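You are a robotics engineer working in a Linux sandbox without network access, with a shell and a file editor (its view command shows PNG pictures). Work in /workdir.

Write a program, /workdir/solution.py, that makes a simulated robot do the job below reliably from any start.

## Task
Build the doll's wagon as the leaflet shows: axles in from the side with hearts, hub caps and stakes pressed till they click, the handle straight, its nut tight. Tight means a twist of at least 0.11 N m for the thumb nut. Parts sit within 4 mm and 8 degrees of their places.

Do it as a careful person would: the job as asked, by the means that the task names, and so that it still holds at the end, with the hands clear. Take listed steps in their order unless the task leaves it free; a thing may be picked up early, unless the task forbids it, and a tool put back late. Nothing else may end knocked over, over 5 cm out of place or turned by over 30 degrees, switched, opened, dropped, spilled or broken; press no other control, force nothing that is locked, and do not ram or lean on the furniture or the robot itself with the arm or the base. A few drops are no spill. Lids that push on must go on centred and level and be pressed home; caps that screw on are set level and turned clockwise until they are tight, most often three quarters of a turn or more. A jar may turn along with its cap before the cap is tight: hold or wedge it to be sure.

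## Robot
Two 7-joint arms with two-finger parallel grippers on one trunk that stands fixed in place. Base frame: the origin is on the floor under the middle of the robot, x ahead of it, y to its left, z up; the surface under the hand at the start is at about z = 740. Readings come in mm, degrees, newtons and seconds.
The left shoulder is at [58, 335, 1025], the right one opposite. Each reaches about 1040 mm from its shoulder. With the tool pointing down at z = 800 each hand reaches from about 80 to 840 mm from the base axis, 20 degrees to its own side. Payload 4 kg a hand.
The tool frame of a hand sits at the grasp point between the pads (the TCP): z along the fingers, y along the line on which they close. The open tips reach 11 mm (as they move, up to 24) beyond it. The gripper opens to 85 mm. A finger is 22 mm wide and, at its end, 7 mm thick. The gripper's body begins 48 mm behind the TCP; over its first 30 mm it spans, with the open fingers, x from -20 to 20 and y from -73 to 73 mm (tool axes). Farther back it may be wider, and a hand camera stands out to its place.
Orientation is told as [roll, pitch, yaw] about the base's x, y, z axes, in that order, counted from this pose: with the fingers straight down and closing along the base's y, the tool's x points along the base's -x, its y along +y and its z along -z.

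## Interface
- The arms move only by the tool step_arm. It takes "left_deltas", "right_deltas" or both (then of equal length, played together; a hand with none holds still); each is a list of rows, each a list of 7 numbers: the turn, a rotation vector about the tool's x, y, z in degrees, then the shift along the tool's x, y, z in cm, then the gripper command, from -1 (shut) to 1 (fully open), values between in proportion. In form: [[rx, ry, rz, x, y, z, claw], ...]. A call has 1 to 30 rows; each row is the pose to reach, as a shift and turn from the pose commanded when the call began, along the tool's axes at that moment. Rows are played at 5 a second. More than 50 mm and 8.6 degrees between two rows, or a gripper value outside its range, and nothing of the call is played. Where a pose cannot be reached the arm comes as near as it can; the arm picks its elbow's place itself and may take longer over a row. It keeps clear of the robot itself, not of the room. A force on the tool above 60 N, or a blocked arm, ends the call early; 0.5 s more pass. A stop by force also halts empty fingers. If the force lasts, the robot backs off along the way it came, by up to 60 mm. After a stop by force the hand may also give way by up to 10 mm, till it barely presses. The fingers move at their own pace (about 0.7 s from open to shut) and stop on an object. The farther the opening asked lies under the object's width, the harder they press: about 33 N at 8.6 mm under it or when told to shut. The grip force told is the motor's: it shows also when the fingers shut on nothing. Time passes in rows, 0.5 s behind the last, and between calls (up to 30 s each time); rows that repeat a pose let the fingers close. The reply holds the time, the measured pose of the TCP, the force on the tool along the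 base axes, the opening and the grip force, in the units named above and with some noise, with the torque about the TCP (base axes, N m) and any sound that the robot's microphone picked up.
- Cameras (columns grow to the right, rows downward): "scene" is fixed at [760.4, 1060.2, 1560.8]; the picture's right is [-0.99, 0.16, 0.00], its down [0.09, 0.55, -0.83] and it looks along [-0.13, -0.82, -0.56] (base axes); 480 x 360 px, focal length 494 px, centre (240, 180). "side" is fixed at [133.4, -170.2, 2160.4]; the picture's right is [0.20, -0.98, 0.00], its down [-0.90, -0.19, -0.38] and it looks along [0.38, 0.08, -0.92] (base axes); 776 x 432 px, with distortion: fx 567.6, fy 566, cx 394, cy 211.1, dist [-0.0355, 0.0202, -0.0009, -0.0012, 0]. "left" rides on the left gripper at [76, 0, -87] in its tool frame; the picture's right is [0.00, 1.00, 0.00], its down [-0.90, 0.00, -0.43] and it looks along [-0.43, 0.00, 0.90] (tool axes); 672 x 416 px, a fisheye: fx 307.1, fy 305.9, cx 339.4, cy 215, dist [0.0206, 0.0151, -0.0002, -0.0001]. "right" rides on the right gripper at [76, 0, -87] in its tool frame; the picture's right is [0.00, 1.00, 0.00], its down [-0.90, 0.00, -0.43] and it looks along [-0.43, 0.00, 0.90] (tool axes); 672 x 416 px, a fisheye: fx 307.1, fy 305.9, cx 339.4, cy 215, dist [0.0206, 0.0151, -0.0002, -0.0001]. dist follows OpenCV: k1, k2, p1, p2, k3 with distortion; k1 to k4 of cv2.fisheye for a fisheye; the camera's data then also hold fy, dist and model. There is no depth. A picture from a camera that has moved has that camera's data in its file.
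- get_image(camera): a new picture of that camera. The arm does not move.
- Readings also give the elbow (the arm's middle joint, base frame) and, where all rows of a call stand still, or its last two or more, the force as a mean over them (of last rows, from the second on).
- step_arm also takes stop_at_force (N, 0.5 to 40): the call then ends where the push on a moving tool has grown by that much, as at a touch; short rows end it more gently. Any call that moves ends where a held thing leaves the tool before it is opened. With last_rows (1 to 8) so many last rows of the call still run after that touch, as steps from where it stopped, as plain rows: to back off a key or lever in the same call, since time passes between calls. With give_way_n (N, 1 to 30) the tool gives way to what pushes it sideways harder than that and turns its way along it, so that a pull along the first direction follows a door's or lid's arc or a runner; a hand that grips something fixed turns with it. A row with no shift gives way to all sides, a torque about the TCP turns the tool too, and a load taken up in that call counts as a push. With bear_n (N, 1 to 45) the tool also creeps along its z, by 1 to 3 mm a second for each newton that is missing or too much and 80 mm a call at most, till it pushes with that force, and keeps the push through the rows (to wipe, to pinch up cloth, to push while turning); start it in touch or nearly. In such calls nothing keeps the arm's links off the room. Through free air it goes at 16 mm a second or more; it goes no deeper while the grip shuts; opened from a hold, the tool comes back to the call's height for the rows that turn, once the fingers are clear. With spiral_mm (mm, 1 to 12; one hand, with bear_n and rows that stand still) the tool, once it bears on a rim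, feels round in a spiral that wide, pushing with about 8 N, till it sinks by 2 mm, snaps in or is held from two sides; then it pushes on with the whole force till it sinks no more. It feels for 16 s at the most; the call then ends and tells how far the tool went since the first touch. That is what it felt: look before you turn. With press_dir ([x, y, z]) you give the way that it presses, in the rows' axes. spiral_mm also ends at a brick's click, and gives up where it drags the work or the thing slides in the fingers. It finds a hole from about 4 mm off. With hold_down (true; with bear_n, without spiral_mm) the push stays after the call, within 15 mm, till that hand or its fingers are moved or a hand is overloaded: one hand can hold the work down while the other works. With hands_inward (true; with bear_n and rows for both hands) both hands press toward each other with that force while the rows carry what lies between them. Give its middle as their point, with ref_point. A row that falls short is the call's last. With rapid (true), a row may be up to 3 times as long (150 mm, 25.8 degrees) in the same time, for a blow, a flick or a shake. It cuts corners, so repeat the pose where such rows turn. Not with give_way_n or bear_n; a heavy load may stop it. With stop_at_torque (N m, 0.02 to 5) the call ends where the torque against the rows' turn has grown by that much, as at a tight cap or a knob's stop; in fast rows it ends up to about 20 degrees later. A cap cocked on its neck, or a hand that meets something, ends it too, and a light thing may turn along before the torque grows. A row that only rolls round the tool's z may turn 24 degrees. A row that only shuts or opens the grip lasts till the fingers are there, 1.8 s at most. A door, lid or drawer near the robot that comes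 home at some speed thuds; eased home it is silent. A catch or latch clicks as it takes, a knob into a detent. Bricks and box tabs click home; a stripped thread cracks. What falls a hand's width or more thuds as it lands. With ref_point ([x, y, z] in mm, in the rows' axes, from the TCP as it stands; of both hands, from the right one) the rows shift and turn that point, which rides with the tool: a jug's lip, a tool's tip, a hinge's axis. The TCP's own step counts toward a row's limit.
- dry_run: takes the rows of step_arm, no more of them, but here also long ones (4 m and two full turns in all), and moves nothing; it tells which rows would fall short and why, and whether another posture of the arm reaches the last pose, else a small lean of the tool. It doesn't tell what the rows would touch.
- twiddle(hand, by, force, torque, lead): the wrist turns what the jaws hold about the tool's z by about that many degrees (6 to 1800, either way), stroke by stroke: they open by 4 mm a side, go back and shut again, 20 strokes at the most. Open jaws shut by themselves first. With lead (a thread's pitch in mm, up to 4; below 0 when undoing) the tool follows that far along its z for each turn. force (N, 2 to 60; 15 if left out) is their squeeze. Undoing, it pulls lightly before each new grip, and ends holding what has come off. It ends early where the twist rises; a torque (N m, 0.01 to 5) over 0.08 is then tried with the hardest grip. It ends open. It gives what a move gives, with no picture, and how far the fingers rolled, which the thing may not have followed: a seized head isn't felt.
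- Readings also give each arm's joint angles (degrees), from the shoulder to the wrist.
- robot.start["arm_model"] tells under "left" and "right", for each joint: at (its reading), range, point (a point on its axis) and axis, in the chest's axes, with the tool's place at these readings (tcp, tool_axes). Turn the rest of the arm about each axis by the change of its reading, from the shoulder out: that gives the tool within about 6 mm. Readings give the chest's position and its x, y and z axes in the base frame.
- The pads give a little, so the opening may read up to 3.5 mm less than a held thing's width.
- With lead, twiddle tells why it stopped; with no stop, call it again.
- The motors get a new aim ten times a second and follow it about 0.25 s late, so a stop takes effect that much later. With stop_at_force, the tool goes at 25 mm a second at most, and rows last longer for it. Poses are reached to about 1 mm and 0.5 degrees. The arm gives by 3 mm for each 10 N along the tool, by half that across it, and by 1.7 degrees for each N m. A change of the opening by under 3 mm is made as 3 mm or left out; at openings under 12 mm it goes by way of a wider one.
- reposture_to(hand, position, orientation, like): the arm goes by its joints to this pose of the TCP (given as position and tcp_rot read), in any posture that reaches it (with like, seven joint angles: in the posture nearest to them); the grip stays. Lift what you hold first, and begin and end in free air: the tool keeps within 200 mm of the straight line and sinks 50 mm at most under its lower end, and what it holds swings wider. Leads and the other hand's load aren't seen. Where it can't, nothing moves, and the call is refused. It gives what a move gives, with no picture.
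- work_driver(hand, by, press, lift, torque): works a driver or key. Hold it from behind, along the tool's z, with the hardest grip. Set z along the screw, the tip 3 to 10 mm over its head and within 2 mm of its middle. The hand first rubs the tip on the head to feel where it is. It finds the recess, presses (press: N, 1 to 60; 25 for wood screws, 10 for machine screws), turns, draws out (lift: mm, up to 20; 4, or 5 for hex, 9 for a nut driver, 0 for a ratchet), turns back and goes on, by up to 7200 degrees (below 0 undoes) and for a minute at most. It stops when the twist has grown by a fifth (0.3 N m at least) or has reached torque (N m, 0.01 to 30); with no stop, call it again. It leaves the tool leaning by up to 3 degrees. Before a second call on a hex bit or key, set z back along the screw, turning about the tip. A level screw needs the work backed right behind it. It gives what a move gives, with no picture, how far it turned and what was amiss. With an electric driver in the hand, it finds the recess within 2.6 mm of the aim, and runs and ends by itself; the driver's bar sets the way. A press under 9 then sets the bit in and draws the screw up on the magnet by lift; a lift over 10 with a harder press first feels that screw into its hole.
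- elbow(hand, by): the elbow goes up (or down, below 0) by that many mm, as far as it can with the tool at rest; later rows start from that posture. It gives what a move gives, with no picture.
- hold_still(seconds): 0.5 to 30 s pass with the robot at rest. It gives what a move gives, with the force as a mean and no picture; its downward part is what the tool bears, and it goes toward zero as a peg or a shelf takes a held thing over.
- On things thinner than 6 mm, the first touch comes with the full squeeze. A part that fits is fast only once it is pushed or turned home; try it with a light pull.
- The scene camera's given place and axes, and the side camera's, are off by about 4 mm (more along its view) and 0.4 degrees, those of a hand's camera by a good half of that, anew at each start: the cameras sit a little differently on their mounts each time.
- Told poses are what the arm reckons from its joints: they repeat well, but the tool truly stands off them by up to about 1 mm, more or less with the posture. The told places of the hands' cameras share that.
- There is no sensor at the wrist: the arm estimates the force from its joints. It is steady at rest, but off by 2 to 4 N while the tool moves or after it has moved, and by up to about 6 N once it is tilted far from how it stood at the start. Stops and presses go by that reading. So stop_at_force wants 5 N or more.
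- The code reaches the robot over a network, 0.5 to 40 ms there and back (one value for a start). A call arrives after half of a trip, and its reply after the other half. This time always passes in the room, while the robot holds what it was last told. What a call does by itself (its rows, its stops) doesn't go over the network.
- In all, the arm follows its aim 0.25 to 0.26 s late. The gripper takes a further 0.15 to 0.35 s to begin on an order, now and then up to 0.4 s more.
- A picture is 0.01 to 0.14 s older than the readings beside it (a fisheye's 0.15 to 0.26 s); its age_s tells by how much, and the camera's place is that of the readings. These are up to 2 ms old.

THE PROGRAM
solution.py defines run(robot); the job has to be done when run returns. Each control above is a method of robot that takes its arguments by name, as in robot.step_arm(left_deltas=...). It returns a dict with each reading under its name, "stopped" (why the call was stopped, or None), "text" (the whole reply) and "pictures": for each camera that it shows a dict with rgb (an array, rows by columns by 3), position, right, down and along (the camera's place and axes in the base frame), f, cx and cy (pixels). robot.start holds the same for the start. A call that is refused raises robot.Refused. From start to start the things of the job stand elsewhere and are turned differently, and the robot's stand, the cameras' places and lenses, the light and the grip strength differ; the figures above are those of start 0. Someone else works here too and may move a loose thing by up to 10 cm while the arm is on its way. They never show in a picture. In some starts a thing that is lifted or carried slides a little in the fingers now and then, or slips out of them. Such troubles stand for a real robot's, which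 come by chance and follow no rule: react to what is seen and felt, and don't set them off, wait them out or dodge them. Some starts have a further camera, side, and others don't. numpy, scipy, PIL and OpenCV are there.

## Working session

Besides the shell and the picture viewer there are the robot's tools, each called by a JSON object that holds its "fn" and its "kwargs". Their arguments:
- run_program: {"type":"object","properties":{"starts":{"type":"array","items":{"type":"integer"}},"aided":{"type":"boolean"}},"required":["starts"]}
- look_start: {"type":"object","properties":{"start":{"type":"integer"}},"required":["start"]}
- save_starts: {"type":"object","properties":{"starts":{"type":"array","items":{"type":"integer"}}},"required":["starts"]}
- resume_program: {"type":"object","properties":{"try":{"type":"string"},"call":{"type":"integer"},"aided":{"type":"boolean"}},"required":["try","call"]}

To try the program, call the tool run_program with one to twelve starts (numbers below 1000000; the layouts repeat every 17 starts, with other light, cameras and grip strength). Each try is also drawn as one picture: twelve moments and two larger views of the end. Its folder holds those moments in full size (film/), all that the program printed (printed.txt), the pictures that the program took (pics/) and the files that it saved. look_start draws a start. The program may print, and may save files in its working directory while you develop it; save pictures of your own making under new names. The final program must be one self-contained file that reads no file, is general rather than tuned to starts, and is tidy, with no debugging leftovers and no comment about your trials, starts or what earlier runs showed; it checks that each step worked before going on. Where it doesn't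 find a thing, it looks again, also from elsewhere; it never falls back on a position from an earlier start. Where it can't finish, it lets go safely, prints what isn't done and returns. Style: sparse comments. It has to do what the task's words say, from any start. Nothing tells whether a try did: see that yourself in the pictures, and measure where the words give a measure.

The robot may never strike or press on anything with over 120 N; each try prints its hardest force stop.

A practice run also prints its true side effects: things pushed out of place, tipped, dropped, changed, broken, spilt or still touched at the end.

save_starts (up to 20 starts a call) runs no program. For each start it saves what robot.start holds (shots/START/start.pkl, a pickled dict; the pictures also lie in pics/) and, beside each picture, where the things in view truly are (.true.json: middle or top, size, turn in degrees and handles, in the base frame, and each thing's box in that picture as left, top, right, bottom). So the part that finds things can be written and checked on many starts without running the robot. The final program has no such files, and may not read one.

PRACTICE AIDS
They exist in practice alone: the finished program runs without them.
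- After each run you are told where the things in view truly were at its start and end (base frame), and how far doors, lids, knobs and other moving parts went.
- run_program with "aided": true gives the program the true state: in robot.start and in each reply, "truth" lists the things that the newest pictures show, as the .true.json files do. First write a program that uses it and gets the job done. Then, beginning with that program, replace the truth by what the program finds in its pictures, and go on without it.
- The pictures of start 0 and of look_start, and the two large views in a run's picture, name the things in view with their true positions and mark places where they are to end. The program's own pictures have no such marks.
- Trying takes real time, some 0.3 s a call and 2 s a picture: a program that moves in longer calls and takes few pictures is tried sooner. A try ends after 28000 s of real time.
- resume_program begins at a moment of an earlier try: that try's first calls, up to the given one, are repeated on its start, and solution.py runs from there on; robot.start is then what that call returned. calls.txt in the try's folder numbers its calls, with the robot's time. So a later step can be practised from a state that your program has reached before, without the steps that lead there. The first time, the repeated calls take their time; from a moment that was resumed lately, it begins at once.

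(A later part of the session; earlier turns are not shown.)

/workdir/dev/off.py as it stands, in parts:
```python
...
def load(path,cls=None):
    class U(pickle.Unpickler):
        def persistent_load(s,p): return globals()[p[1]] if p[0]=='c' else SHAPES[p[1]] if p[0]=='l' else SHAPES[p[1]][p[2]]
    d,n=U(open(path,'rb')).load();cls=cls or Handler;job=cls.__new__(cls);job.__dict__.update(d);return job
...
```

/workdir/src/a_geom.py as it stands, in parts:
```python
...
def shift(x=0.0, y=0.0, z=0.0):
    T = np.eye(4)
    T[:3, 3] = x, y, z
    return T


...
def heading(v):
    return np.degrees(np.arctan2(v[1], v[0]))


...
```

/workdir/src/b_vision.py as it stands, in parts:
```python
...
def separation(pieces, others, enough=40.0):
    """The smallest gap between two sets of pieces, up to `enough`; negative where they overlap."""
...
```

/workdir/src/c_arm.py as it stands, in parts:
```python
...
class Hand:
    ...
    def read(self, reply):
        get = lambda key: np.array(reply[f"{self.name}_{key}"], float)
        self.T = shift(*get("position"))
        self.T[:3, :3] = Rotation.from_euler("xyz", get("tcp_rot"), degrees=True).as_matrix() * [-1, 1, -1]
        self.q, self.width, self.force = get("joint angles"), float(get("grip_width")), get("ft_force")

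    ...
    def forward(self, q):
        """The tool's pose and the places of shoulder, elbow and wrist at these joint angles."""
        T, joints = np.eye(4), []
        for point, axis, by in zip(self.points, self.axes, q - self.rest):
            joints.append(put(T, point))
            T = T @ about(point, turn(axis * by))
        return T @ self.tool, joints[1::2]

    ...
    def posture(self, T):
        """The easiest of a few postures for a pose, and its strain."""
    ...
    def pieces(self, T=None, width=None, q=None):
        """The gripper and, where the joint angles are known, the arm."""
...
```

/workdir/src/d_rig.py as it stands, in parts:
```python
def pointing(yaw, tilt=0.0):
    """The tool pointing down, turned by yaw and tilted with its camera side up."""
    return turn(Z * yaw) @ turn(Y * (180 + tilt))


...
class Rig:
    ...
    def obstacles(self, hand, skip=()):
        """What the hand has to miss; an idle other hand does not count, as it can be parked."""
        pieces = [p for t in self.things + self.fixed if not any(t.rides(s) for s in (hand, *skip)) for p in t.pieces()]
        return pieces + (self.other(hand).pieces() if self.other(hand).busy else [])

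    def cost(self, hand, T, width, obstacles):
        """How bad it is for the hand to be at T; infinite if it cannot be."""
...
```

{"fn": "run_program", "kwargs": {"starts": [0,7,10,11,12,13,14,15,16], "aided": true}}

```text
start 0: the program ran to its end; ended at 119 s after 58 calls; force stops 0; side effects: none; picture: runs/037_start0/film.png
truly, at the start (base frame, mm): doll wagon body middle [614.0, -65.0, 768.0], turned 93.0 degrees; wagon axle middle [657.0, 260.0, 761.0], turned -174.0 degrees; wagon wheel middle [468.0, 244.0, 774.0], turned -74.0 degrees; wagon wheel middle [491.0, 168.0, 774.0], turned -74.0 degrees; wagon axle middle [701.0, 264.0, 761.0], turned -174.0 degrees; wagon wheel middle [522.0, 260.0, 774.0], turned -74.0 degrees; wagon wheel middle [544.0, 183.0, 774.0], turned -74.0 degrees; long side rail middle [481.0, -10.0, 745.0], turned 82.0 degrees; short end rail middle [764.0, -351.0, 745.0], turned 170.0 degrees; long side rail middle [535.0, -422.0, 745.0], turned 41.0 degrees; short end rail middle [796.0, -465.0, 745.0], turned 66.0 degrees; wagon handle middle [627.0, -285.0, 744.0], turned -21.0 degrees; hub cap middle [792.0, 281.0, 746.0], turned -40.0 degrees; hub cap middle [789.0, 204.0, 746.0], turned 96.0 degrees; corner stake middle [659.0, 120.0, 748.0], turned -23.0 degrees; corner stake middle [495.0, -133.0, 748.0], turned -82.0 degrees
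truly, at the end (base frame, mm): doll wagon body middle [614.0, -65.0, 768.0], turned 93.0 degrees; wagon axle middle [657.0, 260.0, 761.0], turned -174.0 degrees; wagon wheel middle [468.0, 244.0, 774.0], turned -74.0 degrees; wagon wheel middle [491.0, 168.0, 774.0], turned -74.0 degrees; wagon axle middle [701.0, 264.0, 761.0], turned -174.0 degrees; wagon wheel middle [522.0, 260.0, 774.0], turned -74.0 degrees; wagon wheel middle [544.0, 183.0, 774.0], turned -74.0 degrees; long side rail middle [481.0, -10.0, 745.0], turned 82.0 degrees; short end rail middle [764.0, -351.0, 745.0], turned 170.0 degrees; long side rail middle [535.0, -422.0, 745.0], turned 41.0 degrees; short end rail middle [796.0, -465.0, 745.0], turned 66.0 degrees; wagon handle middle [627.0, -285.0, 744.0], turned -21.0 degrees; hub cap middle [792.0, 281.0, 746.0], turned -40.0 degrees; hub cap middle [789.0, 204.0, 746.0], turned 96.0 degrees; corner stake middle [659.0, 120.0, 748.0], turned -23.0 degrees; corner stake middle [495.0, -133.0, 748.0], turned -82.0 degrees

start 7: the program ran to its end; ended at 114 s after 54 calls; force stops 0; side effects: none; picture: runs/037_start7/film.png
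truly, at the start (base frame, mm): doll wagon body middle [615.0, -187.0, 768.0], turned 84.0 degrees; wagon axle middle [617.0, 181.0, 761.0], turned 151.0 degrees; wagon wheel middle [440.0, 129.0, 774.0], turned -116.0 degrees; wagon wheel middle [404.0, 57.0, 774.0], turned -116.0 degrees; wagon axle middle [655.0, 159.0, 761.0], turned 151.0 degrees; wagon wheel middle [490.0, 104.0, 774.0], turned -116.0 degrees; wagon wheel middle [455.0, 32.0, 774.0], turned -116.0 degrees; long side rail middle [608.0, -408.0, 745.0], turned -9.0 degrees; short end rail middle [745.0, -374.0, 745.0], turned -95.0 degrees; long side rail middle [662.0, -603.0, 745.0], turned 105.0 degrees; short end rail middle [855.0, -483.0, 745.0], turned 36.0 degrees; wagon handle middle [406.0, -195.0, 744.0], turned -73.0 degrees; hub cap middle [517.0, -113.0, 746.0], turned -39.0 degrees; hub cap middle [737.0, 255.0, 746.0], turned 3.0 degrees; corner stake middle [702.0, -2.0, 748.0], turned -15.0 degrees; corner stake middle [497.0, -259.0, 748.0], turned -80.0 degrees
truly, at the end (base frame, mm): doll wagon body middle [615.0, -187.0, 768.0], turned 84.0 degrees; wagon axle middle [617.0, 181.0, 761.0], turned 151.0 degrees; wagon wheel middle [440.0, 129.0, 774.0], turned -116.0 degrees; wagon wheel middle [404.0, 57.0, 774.0], turned -116.0 degrees; wagon axle middle [655.0, 159.0, 761.0], turned 151.0 degrees; wagon wheel middle [490.0, 104.0, 774.0], turned -116.0 degrees; wagon wheel middle [455.0, 32.0, 774.0], turned -116.0 degrees; long side rail middle [608.0, -408.0, 745.0], turned -9.0 degrees; short end rail middle [745.0, -374.0, 745.0], turned -95.0 degrees; long side rail middle [662.0, -603.0, 745.0], turned 105.0 degrees; short end rail middle [855.0, -483.0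, 745.0], turned 36.0 degrees; wagon handle middle [406.0, -195.0, 744.0], turned -73.0 degrees; hub cap middle [517.0, -113.0, 746.0], turned -39.0 degrees; hub cap middle [737.0, 255.0, 746.0], turned 3.0 degrees; corner stake middle [702.0, -2.0, 748.0], turned -15.0 degrees; corner stake middle [497.0, -259.0, 748.0], turned -80.0 degrees

start 10: the program ran to its end; ended at 120 s after 59 calls; force stops 0; side effects: none; picture: runs/037_start10/film.png
truly, at the start (base frame, mm): doll wagon body middle [616.0, -53.0, 768.0], turned 91.0 degrees; wagon axle middle [656.0, 201.0, 761.0], turned 165.0 degrees; wagon wheel middle [526.0, 277.0, 774.0], turned -89.0 degrees; wagon wheel middle [528.0, 197.0, 774.0], turned -89.0 degrees; wagon axle middle [698.0, 190.0, 761.0], turned 165.0 degrees; wagon wheel middle [582.0, 278.0, 774.0], turned -89.0 degrees; wagon wheel middle [584.0, 198.0, 774.0], turned -89.0 degrees; long side rail middle [567.0, -395.0, 745.0], turned 1.0 degrees; short end rail middle [839.0, -437.0, 745.0], turned -21.0 degrees; long side rail middle [442.0, -483.0, 745.0], turned 9.0 degrees; short end rail middle [647.0, -525.0, 745.0], turned -124.0 degrees; wagon handle middle [456.0, -235.0, 744.0], turned -154.0 degrees; hub cap middle [807.0, 164.0, 746.0], turned 170.0 degrees; hub cap middle [443.0, 203.0, 746.0], turned -60.0 degrees; corner stake middle [549.0, -340.0, 748.0], turned -141.0 degrees; corner stake middle [462.0, -8.0, 748.0], turned -136.0 degrees
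truly, at the end (base frame, mm): doll wagon body middle [616.0, -53.0, 768.0], turned 91.0 degrees; wagon axle middle [656.0, 201.0, 761.0], turned 165.0 degrees; wagon wheel middle [526.0, 277.0, 774.0], turned -89.0 degrees; wagon wheel middle [528.0, 197.0, 774.0], turned -89.0 degrees; wagon axle middle [698.0, 190.0, 761.0], turned 165.0 degrees; wagon wheel middle [582.0, 278.0, 774.0], turned -89.0 degrees; wagon wheel middle [584.0, 198.0, 774.0], turned -89.0 degrees; long side rail middle [567.0, -395.0, 745.0], turned 1.0 degrees; short end rail middle [839.0, -437.0, 745.0], turned -21.0 degrees; long side rail middle [442.0, -483.0, 745.0], turned 9.0 degrees; short end rail middle [647.0, -525.0, 745.0], turned -124.0 degrees; wagon handle middle [456.0, -235.0, 744.0], turned -154.0 degrees; hub cap middle [807.0, 164.0, 746.0], turned 170.0 degrees; hub cap middle [443.0, 203.0, 746.0], turned -60.0 degrees; corner stake middle [549.0, -340.0, 748.0], turned -141.0 degrees; corner stake middle [462.0, -8.0, 748.0], turned -136.0 degrees

start 11: the program ran to its end; ended at 127 s after 61 calls; force stops 0; side effects: none; picture: runs/037_start11/film.png
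truly, at the start (base frame, mm): doll wagon body middle [582.0, -157.0, 768.0], turned 90.0 degrees; wagon axle middle [692.0, 185.0, 761.0], turned 168.0 degrees; wagon wheel middle [546.0, 224.0, 774.0], turned -99.0 degrees; wagon wheel middle [534.0, 145.0, 774.0], turned -99.0 degrees; wagon axle middle [735.0, 176.0, 761.0], turned 168.0 degrees; wagon wheel middle [601.0, 216.0, 774.0], turned -99.0 degrees; wagon wheel middle [589.0, 137.0, 774.0], turned -99.0 degrees; long side rail middle [870.0, -474.0, 745.0], turned -101.0 degrees; short end rail middle [691.0, -238.0, 745.0], turned -82.0 degrees; long side rail middle [548.0, -533.0, 745.0], turned -10.0 degrees; short end rail middle [729.0, -388.0, 745.0], turned -97.0 degrees; wagon handle middle [483.0, -398.0, 744.0], turned -11.0 degrees; hub cap middle [557.0, 38.0, 746.0], turned 33.0 degrees; hub cap middle [676.0, -127.0, 746.0], turned 39.0 degrees; corner stake middle [642.0, -404.0, 748.0], turned 158.0 degrees; corner stake middle [800.0, -403.0, 748.0], turned -55.0 degrees
truly, at the end (base frame, mm): doll wagon body middle [582.0, -157.0, 768.0], turned 90.0 degrees; wagon axle middle [692.0, 185.0, 761.0], turned 168.0 degrees; wagon wheel middle [546.0, 224.0, 774.0], turned -99.0 degrees; wagon wheel middle [534.0, 145.0, 774.0], turned -99.0 degrees; wagon axle middle [735.0, 176.0, 761.0], turned 168.0 degrees; wagon wheel middle [601.0, 216.0, 774.0], turned -99.0 degrees; wagon wheel middle [589.0, 137.0, 774.0], turned -99.0 degrees; long side rail middle [870.0, -474.0, 745.0], turned -101.0 degrees; short end rail middle [691.0, -238.0, 745.0], turned -82.0 degrees; long side rail middle [548.0, -533.0, 745.0], turned -10.0 degrees; short end rail middle [729.0, -388.0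, 745.0], turned -97.0 degrees; wagon handle middle [483.0, -398.0, 744.0], turned -11.0 degrees; hub cap middle [557.0, 38.0, 746.0], turned 33.0 degrees; hub cap middle [676.0, -127.0, 746.0], turned 39.0 degrees; corner stake middle [642.0, -404.0, 748.0], turned 158.0 degrees; corner stake middle [800.0, -403.0, 748.0], turned -55.0 degrees

start 12: the program ran to its end; ended at 123 s after 57 calls; force stops 0; side effects: none; picture: runs/037_start12/film.png
truly, at the start (base frame, mm): doll wagon body middle [655.0, -101.0, 768.0], turned 90.0 degrees; wagon axle middle [699.0, 207.0, 761.0], turned -179.0 degrees; wagon wheel middle [532.0, 195.0, 774.0], turned -73.0 degrees; wagon wheel middle [555.0, 118.0, 774.0], turned -73.0 degrees; wagon axle middle [743.0, 208.0, 761.0], turned -179.0 degrees; wagon wheel middle [586.0, 211.0, 774.0], turned -73.0 degrees; wagon wheel middle [609.0, 135.0, 774.0], turned -73.0 degrees; long side rail middle [645.0, -387.0, 745.0], turned 0.0 degrees; short end rail middle [541.0, -286.0, 745.0], turned -105.0 degrees; long side rail middle [766.0, -512.0, 745.0], turned -140.0 degrees; short end rail middle [597.0, -536.0, 745.0], turned 149.0 degrees; wagon handle middle [706.0, -333.0, 744.0], turned 5.0 degrees; hub cap middle [553.0, -103.0, 746.0], turned -32.0 degrees; hub cap middle [762.0, 43.0, 746.0], turned -166.0 degrees; corner stake middle [803.0, -25.0, 748.0], turned 74.0 degrees; corner stake middle [795.0, -277.0, 748.0], turned -28.0 degrees
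truly, at the end (base frame, mm): doll wagon body middle [655.0, -101.0, 768.0], turned 90.0 degrees; wagon axle middle [699.0, 207.0, 761.0], turned -179.0 degrees; wagon wheel middle [532.0, 195.0, 774.0], turned -73.0 degrees; wagon wheel middle [555.0, 118.0, 774.0], turned -73.0 degrees; wagon axle middle [743.0, 208.0, 761.0], turned -179.0 degrees; wagon wheel middle [586.0, 211.0, 774.0], turned -73.0 degrees; wagon wheel middle [609.0, 135.0, 774.0], turned -73.0 degrees; long side rail middle [645.0, -387.0, 745.0], turned 0.0 degrees; short end rail middle [541.0, -286.0, 745.0], turned -105.0 degrees; long side rail middle [766.0, -512.0, 745.0], turned -140.0 degrees; short end rail middle [597.0, -536.0, 745.0], turned 149.0 degrees; wagon handle middle [706.0, -333.0, 744.0], turned 5.0 degrees; hub cap middle [553.0, -103.0, 746.0], turned -32.0 degrees; hub cap middle [762.0, 43.0, 746.0], turned -166.0 degrees; corner stake middle [803.0, -25.0, 748.0], turned 74.0 degrees; corner stake middle [795.0, -277.0, 748.0], turned -28.0 degrees

start 13: the program ran to its end; ended at 120 s after 58 calls; force stops 0; side effects: none; picture: runs/037_start13/film.png
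truly, at the start (base frame, mm): doll wagon body middle [605.0, -65.0, 768.0], turned 94.0 degrees; wagon axle middle [690.0, 294.0, 761.0], turned 172.0 degrees; wagon wheel middle [420.0, 200.0, 774.0], turned -57.0 degrees; wagon wheel middle [464.0, 133.0, 774.0], turned -57.0 degrees; wagon axle middle [734.0, 288.0, 761.0], turned 172.0 degrees; wagon wheel middle [467.0, 230.0, 774.0], turned -57.0 degrees; wagon wheel middle [511.0, 163.0, 774.0], turned -57.0 degrees; long side rail middle [446.0, -196.0, 745.0], turned 96.0 degrees; short end rail middle [712.0, -293.0, 745.0], turned -115.0 degrees; long side rail middle [458.0, -421.0, 745.0], turned 135.0 degrees; short end rail middle [852.0, -316.0, 745.0], turned -169.0 degrees; wagon handle middle [555.0, -269.0, 744.0], turned -16.0 degrees; hub cap middle [698.0, -85.0, 746.0], turned 112.0 degrees; hub cap middle [742.0, 53.0, 746.0], turned -69.0 degrees; corner stake middle [668.0, -313.0, 748.0], turned 145.0 degrees; corner stake middle [488.0, -54.0, 748.0], turned -93.0 degrees
truly, at the end (base frame, mm): doll wagon body middle [605.0, -65.0, 768.0], turned 94.0 degrees; wagon axle middle [690.0, 294.0, 761.0], turned 172.0 degrees; wagon wheel middle [420.0, 200.0, 774.0], turned -57.0 degrees; wagon wheel middle [464.0, 133.0, 774.0], turned -57.0 degrees; wagon axle middle [734.0, 288.0, 761.0], turned 172.0 degrees; wagon wheel middle [467.0, 230.0, 774.0], turned -57.0 degrees; wagon wheel middle [511.0, 163.0, 774.0], turned -57.0 degrees; long side rail middle [446.0, -196.0, 745.0], turned 96.0 degrees; short end rail middle [712.0, -293.0, 745.0], turned -115.0 degrees; long side rail middle [458.0, -421.0, 745.0], turned 135.0 degrees; short end rail middle [852.0, -316.0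, 745.0], turned -169.0 degrees; wagon handle middle [555.0, -269.0, 744.0], turned -16.0 degrees; hub cap middle [698.0, -85.0, 746.0], turned 112.0 degrees; hub cap middle [742.0, 53.0, 746.0], turned -69.0 degrees; corner stake middle [668.0, -313.0, 748.0], turned 145.0 degrees; corner stake middle [488.0, -54.0, 748.0], turned -93.0 degrees

start 14: the program ran to its end; ended at 118 s after 58 calls; force stops 0; side effects: none; picture: runs/037_start14/film.png
truly, at the start (base frame, mm): doll wagon body middle [658.0, -17.0, 768.0], turned 88.0 degrees; wagon axle middle [620.0, 273.0, 761.0], turned -171.0 degrees; wagon wheel middle [455.0, 236.0, 774.0], turned -76.0 degrees; wagon wheel middle [474.0, 158.0, 774.0], turned -76.0 degrees; wagon axle middle [663.0, 280.0, 761.0], turned -171.0 degrees; wagon wheel middle [509.0, 249.0, 774.0], turned -76.0 degrees; wagon wheel middle [528.0, 172.0, 774.0], turned -76.0 degrees; long side rail middle [548.0, -257.0, 745.0], turned -2.0 degrees; short end rail middle [753.0, -341.0, 745.0], turned -6.0 degrees; long side rail middle [532.0, -412.0, 745.0], turned -13.0 degrees; short end rail middle [870.0, -336.0, 745.0], turned -106.0 degrees; wagon handle middle [462.0, -96.0, 744.0], turned 1.0 degrees; hub cap middle [714.0, 166.0, 746.0], turned 80.0 degrees; hub cap middle [708.0, -209.0, 746.0], turned 166.0 degrees; corner stake middle [830.0, 315.0, 748.0], turned 176.0 degrees; corner stake middle [850.0, 274.0, 748.0], turned -9.0 degrees
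truly, at the end (base frame, mm): doll wagon body middle [658.0, -17.0, 768.0], turned 88.0 degrees; wagon axle middle [620.0, 273.0, 761.0], turned -171.0 degrees; wagon wheel middle [455.0, 236.0, 774.0], turned -76.0 degrees; wagon wheel middle [474.0, 158.0, 774.0], turned -76.0 degrees; wagon axle middle [663.0, 280.0, 761.0], turned -171.0 degrees; wagon wheel middle [509.0, 249.0, 774.0], turned -76.0 degrees; wagon wheel middle [528.0, 172.0, 774.0], turned -76.0 degrees; long side rail middle [548.0, -257.0, 745.0], turned -2.0 degrees; short end rail middle [753.0, -341.0, 745.0], turned -6.0 degrees; long side rail middle [532.0, -412.0, 745.0], turned -13.0 degrees; short end rail middle [870.0, -336.0, 745.0], turned -106.0 degrees; wagon handle middle [462.0, -96.0, 744.0], turned 1.0 degrees; hub cap middle [714.0, 166.0, 746.0], turned 80.0 degrees; hub cap middle [708.0, -209.0, 746.0], turned 166.0 degrees; corner stake middle [830.0, 315.0, 748.0], turned 176.0 degrees; corner stake middle [850.0, 274.0, 748.0], turned -9.0 degrees

start 15: the program ran to its end; ended at 125 s after 59 calls; force stops 0; side effects: none; picture: runs/037_start15/film.png
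truly, at the start (base frame, mm): doll wagon body middle [643.0, 60.0, 768.0], turned 95.0 degrees; wagon axle middle [659.0, 331.0, 761.0], turned -178.0 degrees; wagon wheel middle [528.0, 437.0, 774.0], turned -107.0 degrees; wagon wheel middle [505.0, 361.0, 774.0], turned -107.0 degrees; wagon axle middle [703.0, 332.0, 761.0], turned -178.0 degrees; wagon wheel middle [582.0, 421.0, 774.0], turned -107.0 degrees; wagon wheel middle [559.0, 345.0, 774.0], turned -107.0 degrees; long side rail middle [865.0, -311.0, 745.0], turned -137.0 degrees; short end rail middle [670.0, -183.0, 745.0], turned -167.0 degrees; long side rail middle [450.0, -42.0, 745.0], turned -25.0 degrees; short end rail middle [473.0, -216.0, 745.0], turned 32.0 degrees; wagon handle middle [450.0, 163.0, 744.0], turned 132.0 degrees; hub cap middle [751.0, 222.0, 746.0], turned -136.0 degrees; hub cap middle [563.0, 249.0, 746.0], turned -100.0 degrees; corner stake middle [480.0, -9.0, 748.0], turned -153.0 degrees; corner stake middle [577.0, 231.0, 748.0], turned -84.0 degrees
truly, at the end (base frame, mm): doll wagon body middle [643.0, 60.0, 768.0], turned 95.0 degrees; wagon axle middle [659.0, 331.0, 761.0], turned -178.0 degrees; wagon wheel middle [528.0, 437.0, 774.0], turned -107.0 degrees; wagon wheel middle [505.0, 361.0, 774.0], turned -107.0 degrees; wagon axle middle [703.0, 332.0, 761.0], turned -178.0 degrees; wagon wheel middle [582.0, 421.0, 774.0], turned -107.0 degrees; wagon wheel middle [559.0, 345.0, 774.0], turned -107.0 degrees; long side rail middle [865.0, -311.0, 745.0], turned -137.0 degrees; short end rail middle [670.0, -183.0, 745.0], turned -167.0 degrees; long side rail middle [450.0, -42.0, 745.0], turned -25.0 degrees; short end rail middle [473.0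, -216.0, 745.0], turned 32.0 degrees; wagon handle middle [450.0, 163.0, 744.0], turned 132.0 degrees; hub cap middle [751.0, 222.0, 746.0], turned -136.0 degrees; hub cap middle [563.0, 249.0, 746.0], turned -100.0 degrees; corner stake middle [480.0, -9.0, 748.0], turned -153.0 degrees; corner stake middle [577.0, 231.0, 748.0], turned -84.0 degrees

start 16: the program ran to its end; ended at 121 s after 59 calls; force stops 0; side effects: none; picture: runs/037_start16/film.png
truly, at the start (base frame, mm): doll wagon body middle [621.0, -39.0, 768.0], turned 99.0 degrees; wagon axle middle [644.0, 296.0, 761.0], turned -179.0 degrees; wagon wheel middle [504.0, 309.0, 774.0], turned -122.0 degrees; wagon wheel middle [461.0, 242.0, 774.0], turned -122.0 degrees; wagon axle middle [688.0, 297.0, 761.0], turned -179.0 degrees; wagon wheel middle [551.0, 280.0, 774.0], turned -122.0 degrees; wagon wheel middle [509.0, 212.0, 774.0], turned -122.0 degrees; long side rail middle [627.0, -352.0, 745.0], turned 0.0 degrees; short end rail middle [742.0, -255.0, 745.0], turned -101.0 degrees; long side rail middle [550.0, -477.0, 745.0], turned -51.0 degrees; short end rail middle [745.0, -492.0, 745.0], turned -82.0 degrees; wagon handle middle [503.0, -267.0, 744.0], turned 8.0 degrees; hub cap middle [817.0, 360.0, 746.0], turned -169.0 degrees; hub cap middle [463.0, -19.0, 746.0], turned 96.0 degrees; corner stake middle [480.0, -59.0, 748.0], turned 85.0 degrees; corner stake middle [526.0, -300.0, 748.0], turned -154.0 degrees
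truly, at the end (base frame, mm): doll wagon body middle [621.0, -39.0, 768.0], turned 99.0 degrees; wagon axle middle [644.0, 296.0, 761.0], turned -179.0 degrees; wagon wheel middle [504.0, 309.0, 774.0], turned -122.0 degrees; wagon wheel middle [461.0, 242.0, 774.0], turned -122.0 degrees; wagon axle middle [688.0, 297.0, 761.0], turned -179.0 degrees; wagon wheel middle [551.0, 280.0, 774.0], turned -122.0 degrees; wagon wheel middle [509.0, 212.0, 774.0], turned -122.0 degrees; long side rail middle [627.0, -352.0, 745.0], turned 0.0 degrees; short end rail middle [742.0, -255.0, 745.0], turned -101.0 degrees; long side rail middle [550.0, -477.0, 745.0], turned -51.0 degrees; short end rail middle [745.0, -492.0, 745.0], turned -82.0 degrees; wagon handle middle [503.0, -267.0, 744.0], turned 8.0 degrees; hub cap middle [817.0, 360.0, 746.0], turned -169.0 degrees; hub cap middle [463.0, -19.0, 746.0], turned 96.0 degrees; corner stake middle [480.0, -59.0, 748.0], turned 85.0 degrees; corner stake middle [526.0, -300.0, 748.0], turned -154.0 degrees
```

```bash
cd /workdir && python3 dev/maps.py && python3 - <<'E'
import cv2
im=cv2.imread('/workdir/v/a.png');print(im.shape);h=im.shape[0]//2
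cv2.imwrite('/workdir/v/a1.png',im[:h]);cv2.imwrite('/workdir/v/a2.png',im[h:])
E
grep -l Traceback runs/037*/log.txt
```

```text
1 []
2 [('long side rail', np.float64(19.7), 'long rail'), ('corner stake', np.float64(2.6), 'stake')]
3 []
4 [('wagon axle', np.float64(4.3), 'axle')]
5 [('wagon axle', np.float64(3.7), 'axle')]
6 []
8 []
9 []
0 []
10 []
11 []
12 [('short end rail', np.float64(15.5), 'short rail')]
13 [('long side rail', np.float64(4.6), 'long rail')]
14 []
15 []
16 []
7 []
(2532, 1827, 3)
```

View /workdir/v/a1.png

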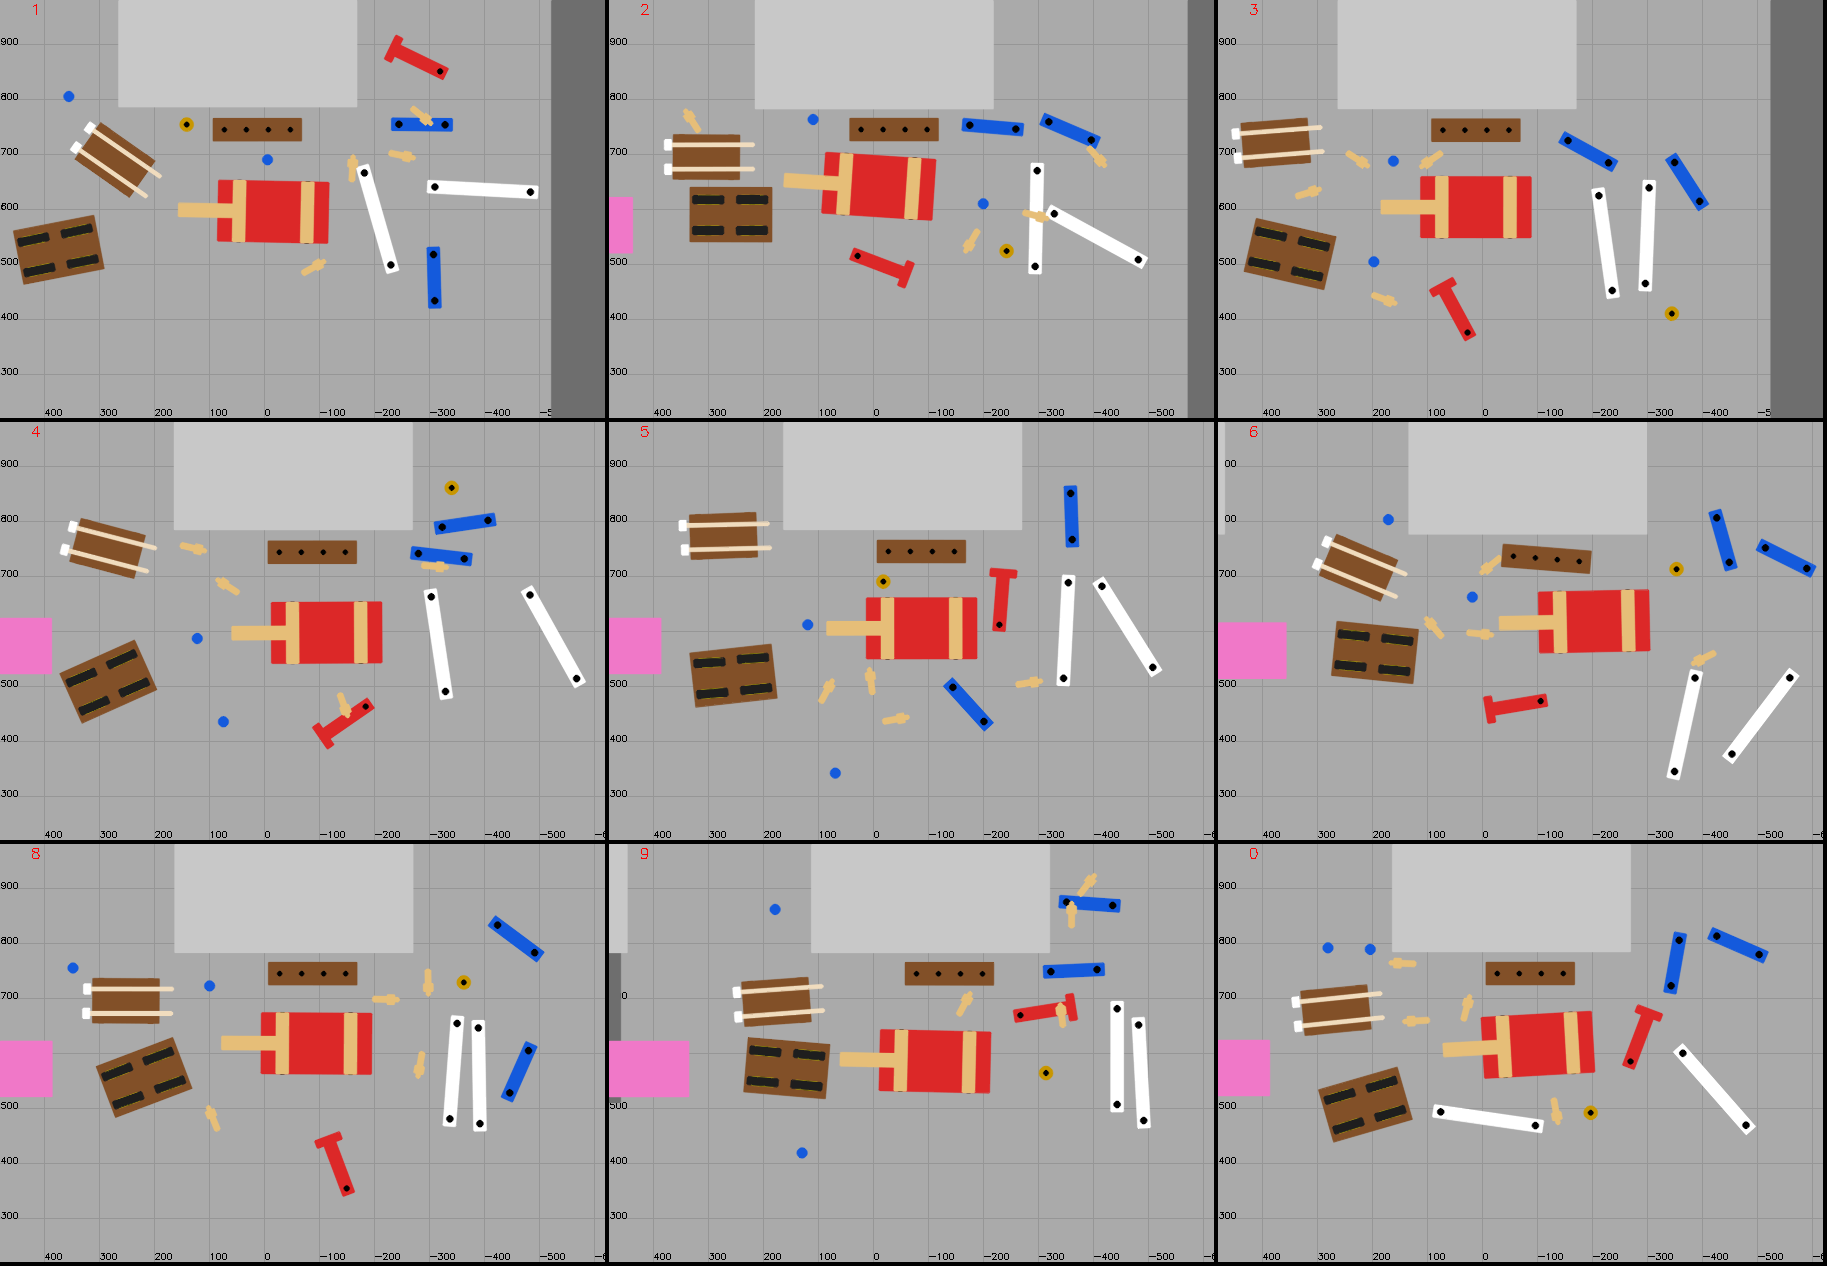

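View /workdir/v/a2.png

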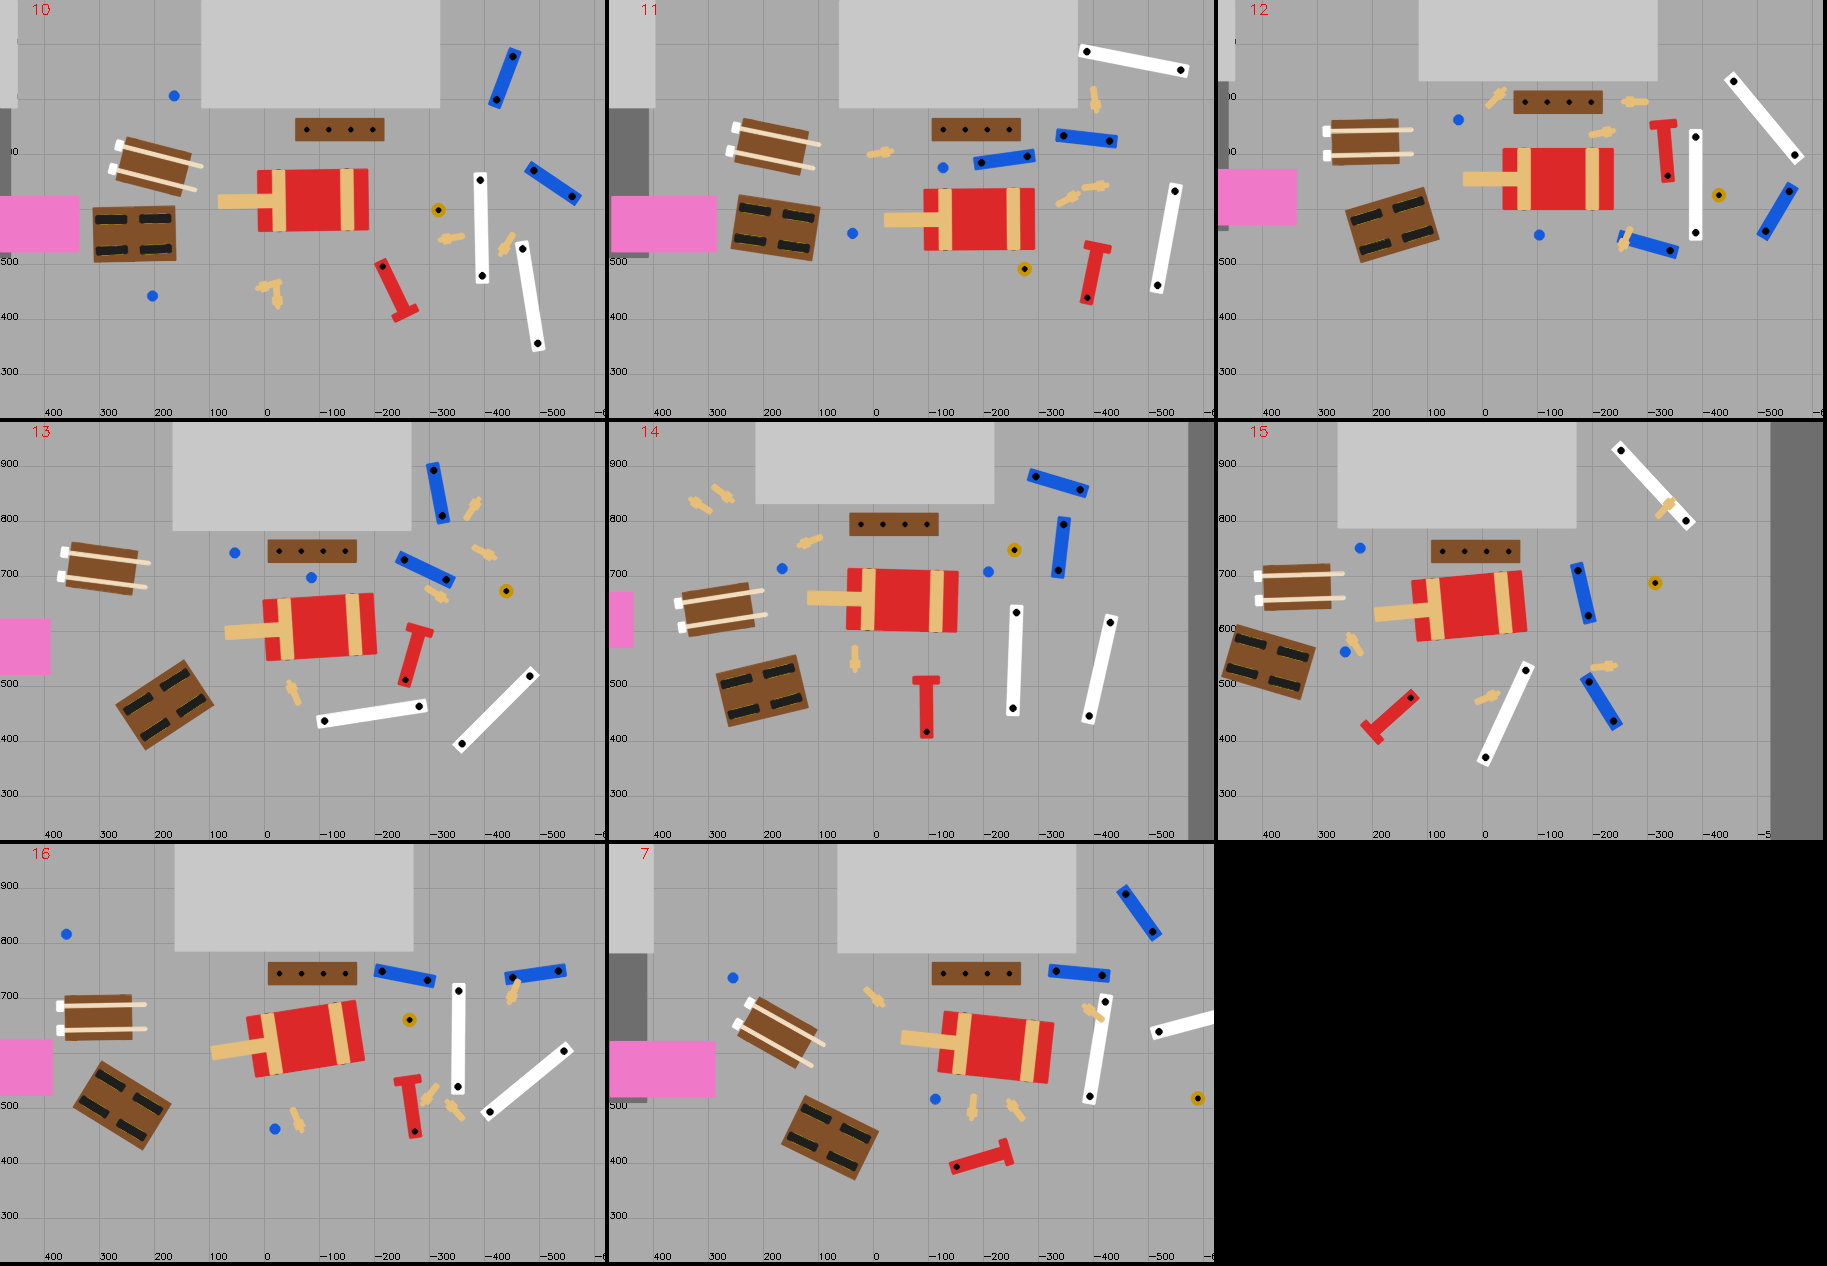

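```bash
cd /workdir && ls runs | tr '\n' ' '; echo; grep -l "MARK stand" runs/*/log.txt; r=$(grep -l "MARK stand" runs/*/log.txt | tail -1 | cut -d/ -f2); ./lg $r "TRUE doll|fit#.* body|MARK|down" 150 | tail -24; echo; for r in 033 034 035; do ./lg $r "twidd" 260 | tail -3; done; ./lg 035 "" 330 | tail -12
```

```text
002_start0 003_start0 003_start15 003_start4 003_start9 004_start0 006_start0 006_start15 006_start7 007_start0 008_start0 009_start0 010_start0 011_start0 012_start0 013_start0 014_start0 015_start0 016_start0 017_start0 018_start0 019_start0 020_start0 021_start0 022_start0 023_start0 024_start0 025_start0 026_start0 027_start0 028_start0 029_start0 030_start0 031_start0 032_start0 033_start0 034_start0 035_start0 036_start1 036_start2 036_start3 036_start4 036_start5 036_start6 036_start8 036_start9 037_start0 037_start10 037_start11 037_start12 037_start13 037_start14 037_start15 037_start16 037_start7 
runs/021_start0/log.txt
[493 818s] fit#100 body on - q=0.94 moved [-0.3 0.4 -0. ] [ 0. -0. 0.2] at [ 479.9 -133.9 767.9]
[499 829s] TRUE doll wagon body [479.0, -49.0, 877.0] 90.0 111
[501 831s] TRUE doll wagon body [479.0, -48.0, 917.0] 90.0 111
[506 844s] TRUE doll wagon body [481.0, -91.0, 913.0] -91.0 108
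[508 846s] TRUE doll wagon body [481.0, -138.0, 906.0] 93.0 86
[510 848s] fit#101 body on left q=0.83 moved [-7.8 -0.1 3.9] [ 0.1 -4.4 0. ] at [ 481.1 -137.3 906.3]
[512 851s] down None [-0.7 2. -2.6]
[513 851s] TRUE doll wagon body [480.0, -138.0, 875.0] 92.0 86
[513 851s] MARK stand real 49
[515 856s] TRUE doll wagon body [480.0, -69.0, 863.0] 91.0 67
[517 859s] TRUE doll wagon body [480.0, -104.0, 845.0] 91.0 44
[519 861s] TRUE doll wagon body [480.0, -126.0, 812.0] 91.0 18
[521 864s] TRUE doll wagon body [481.0, -128.0, 783.0] 90.0 3
[525 868s] fit#102 body on - q=0.25 moved [ 0.3 16.9 -0. ] [ 0. -0. -0.2] at [ 480.7 -118.1 784.2]
[526 868s] TRUE doll wagon body [481.0, -127.0, 782.0] 90.0 0
[526 868s] MARK up real 63

[1094 1779s] twidd l 0 [473.1 -20.4 815.8] w 37.2 F [-0.1 1.4 1.1] {'by': 60, 'lead': 1.25, 'torque': 0.13} {'fingers rolled': 2.0, 'strokes': 2} the twist at the wrist rose to the torque asked for
[1093 1768s] TRUE wagon handle [482.0, 24.0, 784.0] 78.0 0
[1093 1768s] MARK turned real 301
[1094 1779s] twidd l 0 [473.1 -20.4 815.8] w 37.2 F [-0.1 1.4 1.1] {'by': 60, 'lead': 1.25, 'torque': 0.13} {'fingers rolled': 2.0, 'strokes': 2} the twist at the wrist rose to the torque asked for
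[1094 1779s] 26.5
right_joint angles: [20.5, 34.0, 1.9, 103.1, -1.5, 42.5, -104.5]
right_elbow: [282.0, -252.0, 1374.1]
chest position: [-0.1, -0.2, 1024.7]
chest axes: [[1.0, 0.0, 0.0], [0.0, 1.0, 0.0], [0.0, 0.0, 1.0]]
fingers rolled: 2.0
strokes: 2
stopped: the twist at the wrist rose to the torque asked for
[1095 1779s] TRUE wagon handle [481.0, 23.0, 784.0] 79.0 0
```

```bash
cd /workdir && cat > dev/t1.py <<'E'
exec(open('/workdir/dev/off.py').read())
job=load('/workdir/runs/037_start0/mark_survey.pkl');L,R=job.hands
T=shift(500,-150,800)@pointing(-90);ob=job.obstacles(R)
for f,n in ((lambda:R.posture(T),'post'),(lambda:job.cost(R,T,30,ob),'cost'),(lambda:job.obstacles(R),'obs'),(lambda:R.forward(R.q),'fwd'),(lambda:separation(R.pieces(),ob,10),'sep')):
    t=time.time()
    for _ in range(30): f()
    print(n,(time.time()-t)/30*1000)
print(len(ob))
for r in sorted(glob.glob('/workdir/runs/03[0-5]*/mark_*.pkl')): 
    j=load(r);print(r[14:],j.body.T[:3,3],heading(j.body.T[:3,0]))
E
python3 dev/t1.py; for r in $(grep -l "on left" runs/0[123]*/log.txt | cut -d/ -f2); do ./lg $r "fit#.* on (left|right)" 110; done | cut -d' ' -f4- | sort | uniq | head -70
```

```text
post 1.305238405863444
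cost 2.758002281188965
obs 0.08963743845621744
fwd 0.1589695612589518
sep 1.2834707895914712
96
030_start0/mark_handle.pkl [ 478.68 -162.61  809.36] 91.46912227455938
030_start0/mark_hover.pkl [ 478.68 -162.61  809.36] 91.46912227455938
030_start0/mark_relayed.pkl [ 481.02 -162.28  809.38] 91.1740949457662
031_start0/mark_nuton.pkl [ 483.26 -161.83  809.27] 93.29383698043708
031_start0/mark_over.pkl [ 483.26 -161.83  809.27] 93.29383698043708
032_start0/mark_turned.pkl [ 483.26 -161.83  809.27] 93.29383698043708
033_start0/mark_turned.pkl [ 483.26 -161.83  809.27] 93.29383698043708
034_start0/mark_turned.pkl [ 483.26 -161.83  809.27] 93.29383698043708
035_start0/mark_nuton.pkl [ 483.26 -162.11  809.33] 93.25772433825108
035_start0/mark_turned.pkl [ 483.26 -162.11  809.33] 93.25772433825108
axle on left q=0.53 moved [-0.4 0.2 0.5] [-0.3 0.1 0.3] at [561.3 2.3 823.3]
axle on left q=0.54 moved [-0.1 -0.2 0.5] [1. 0.5 0.6] at [442.4 152.4 774.3]
axle on left q=0.57 moved [-0.2 0.2 1.4] [-0.1 -0.9 0.1] at [561.8 12.6 822.7]
axle on left q=0.58 moved [-0.4 0.2 1.6] [-0. 1.1 0.1] at [562.7 2.7 781.9]
axle on left q=0.60 moved [ 0.4 -1. 0.5] [-0.3 1.2 2. ] at [444. 153.8 814.4]
axle on left q=0.62 moved [ 1. -1.1 1.4] [1.1 1.4 2.1] at [400.6 142.4 774.6]
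axle on left q=0.79 moved [0.7 0.2 1.7] [-0. 0.5 0. ] at [438. 1.3 823.4]
axle on left q=0.81 moved [-0.2 0.2 1.2] [-0.2 1. 0.1] at [437.7 12.3 822.6]
axle on left q=0.82 moved [-0. 0.2 0.7] [-0. 0.5 0.1] at [438. 6.5 783. ]
axle on left q=0.89 moved [-0.5 0.3 0.3] [-0.1 1.3 0.2] at [369.3 213.1 818.8]
axle on left q=0.93 moved [0.3 0.2 0.3] [-0. -0.3 0. ] at [392.1 138. 819.4]
body on left q=0.83 moved [-7.8 -0.1 3.9] [ 0.1 -4.4 0. ] at [ 481.1 -137.3 906.3]
cap on left q=0.00 moved [0. 0. 0.] [ 0. -0. -0.] at [561.2 -36.6 808.4]
cap on left q=0.79 moved [-0.3 0.4 0.4] [0.3 0.9 0.4] at [788.6 204.1 806.4]
cap on left q=0.86 moved [-0.3 0.3 0.1] [0.4 0.8 0.4] at [791.1 281.4 806.2]
cap on left q=0.88 moved [ 0.2 0.2 -0.3] [ 0.1 -1.4 0.1] at [438.2 -34.6 809.6]
cap on left q=0.88 moved [-0.2 0.2 -0.6] [ 0.2 -1.3 0.1] at [436.7 -33.9 808.9]
cap on left q=0.93 moved [ 0.4 0.2 -0.2] [-0.5 -1.3 -0.2] at [559.8 -31.4 809.3]
cap on left q=0.97 moved [-0.6 0.3 0.3] [0.5 0.3 0.2] at [788.4 204.2 805.8]
cap on left q=1.00 moved [0. 0.5 0.4] [0.9 0.4 0.8] at [790.9 281.6 805.5]
handle on left q=0.73 moved [-0.4 0.4 0.3] [-0. 0.1 0.2] at [478. 24.5 827.5]
handle on left q=0.83 moved [-0.2 0.4 0.3] [-0. -0. 0.3] at [580. 85.4 803.7]
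nut on left q=0.62 moved [ 1.1 0.3 -0.5] [-0.2 -0.7 0. ] at [475. -19.4 846.6]
nut on right q=0.69 moved [ 0.5 0.2 -0.6] [-0.5 -1.5 0. ] at [379.5 -23.5 808.6]
stake on left q=0.63 moved [0.4 0.1 0.2] [-0. -1.3 -0. ] at [521.7 -75.2 862.8]
stake on left q=0.64 moved [0.4 0.1 0.2] [-0. -0.5 -0. ] at [521.7 -75.2 862.8]
stake on left q=0.92 moved [ 0.4 0.2 -0.8] [-0.2 -0.2 0.3] at [439.5 -74.9 864. ]
stake on left q=0.92 moved [ 0.4 0.2 -0.8] [-0.2 -0.3 0.3] at [439.5 -74.9 864. ]
stake on left q=0.92 moved [ 0.8 0.2 -0.1] [-0.3 -0.6 0.3] at [ 522.9 -249.6 862.9]
stake on left q=0.94 moved [0.5 0.3 0.3] [-0.3 -0.6 0.3] at [350.3 67.6 808. ]
stake on left q=0.95 moved [ 0.8 0.2 -0.1] [-0.3 -1.2 0.3] at [ 522.9 -249.6 862.8]
stake on left q=0.97 moved [ 0.6 -0.1 0.1] [ 0.2 -0.6 -0.2] at [470.3 68.7 808.5]
stake on left q=1.00 moved [ 0.1 0.3 -0.3] [-0.2 -0. 0.2] at [470.2 70.3 807.5]
stake on right q=0.92 moved [0.8 0.3 0.2] [-0.2 -0.3 0.2] at [ 438.4 -250.5 863.1]
stake on right q=0.92 moved [0.9 0.4 0.1] [-0.2 -0.6 0.3] at [ 438.3 -250.6 863.1]
stake on right q=1.00 moved [0.7 0.4 0.7] [-0.3 -0.4 0.3] at [683.9 27.6 806.9]
wheel on left q=0.99 moved [-1.2 0.2 2.2] [ 0.5 0.6 -0. ] at [559.6 -38.6 803.1]
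wheel on left q=0.99 moved [-1.4 0.2 0.6] [-1.1 0.6 0. ] at [437.7 -38.5 803.1]
```

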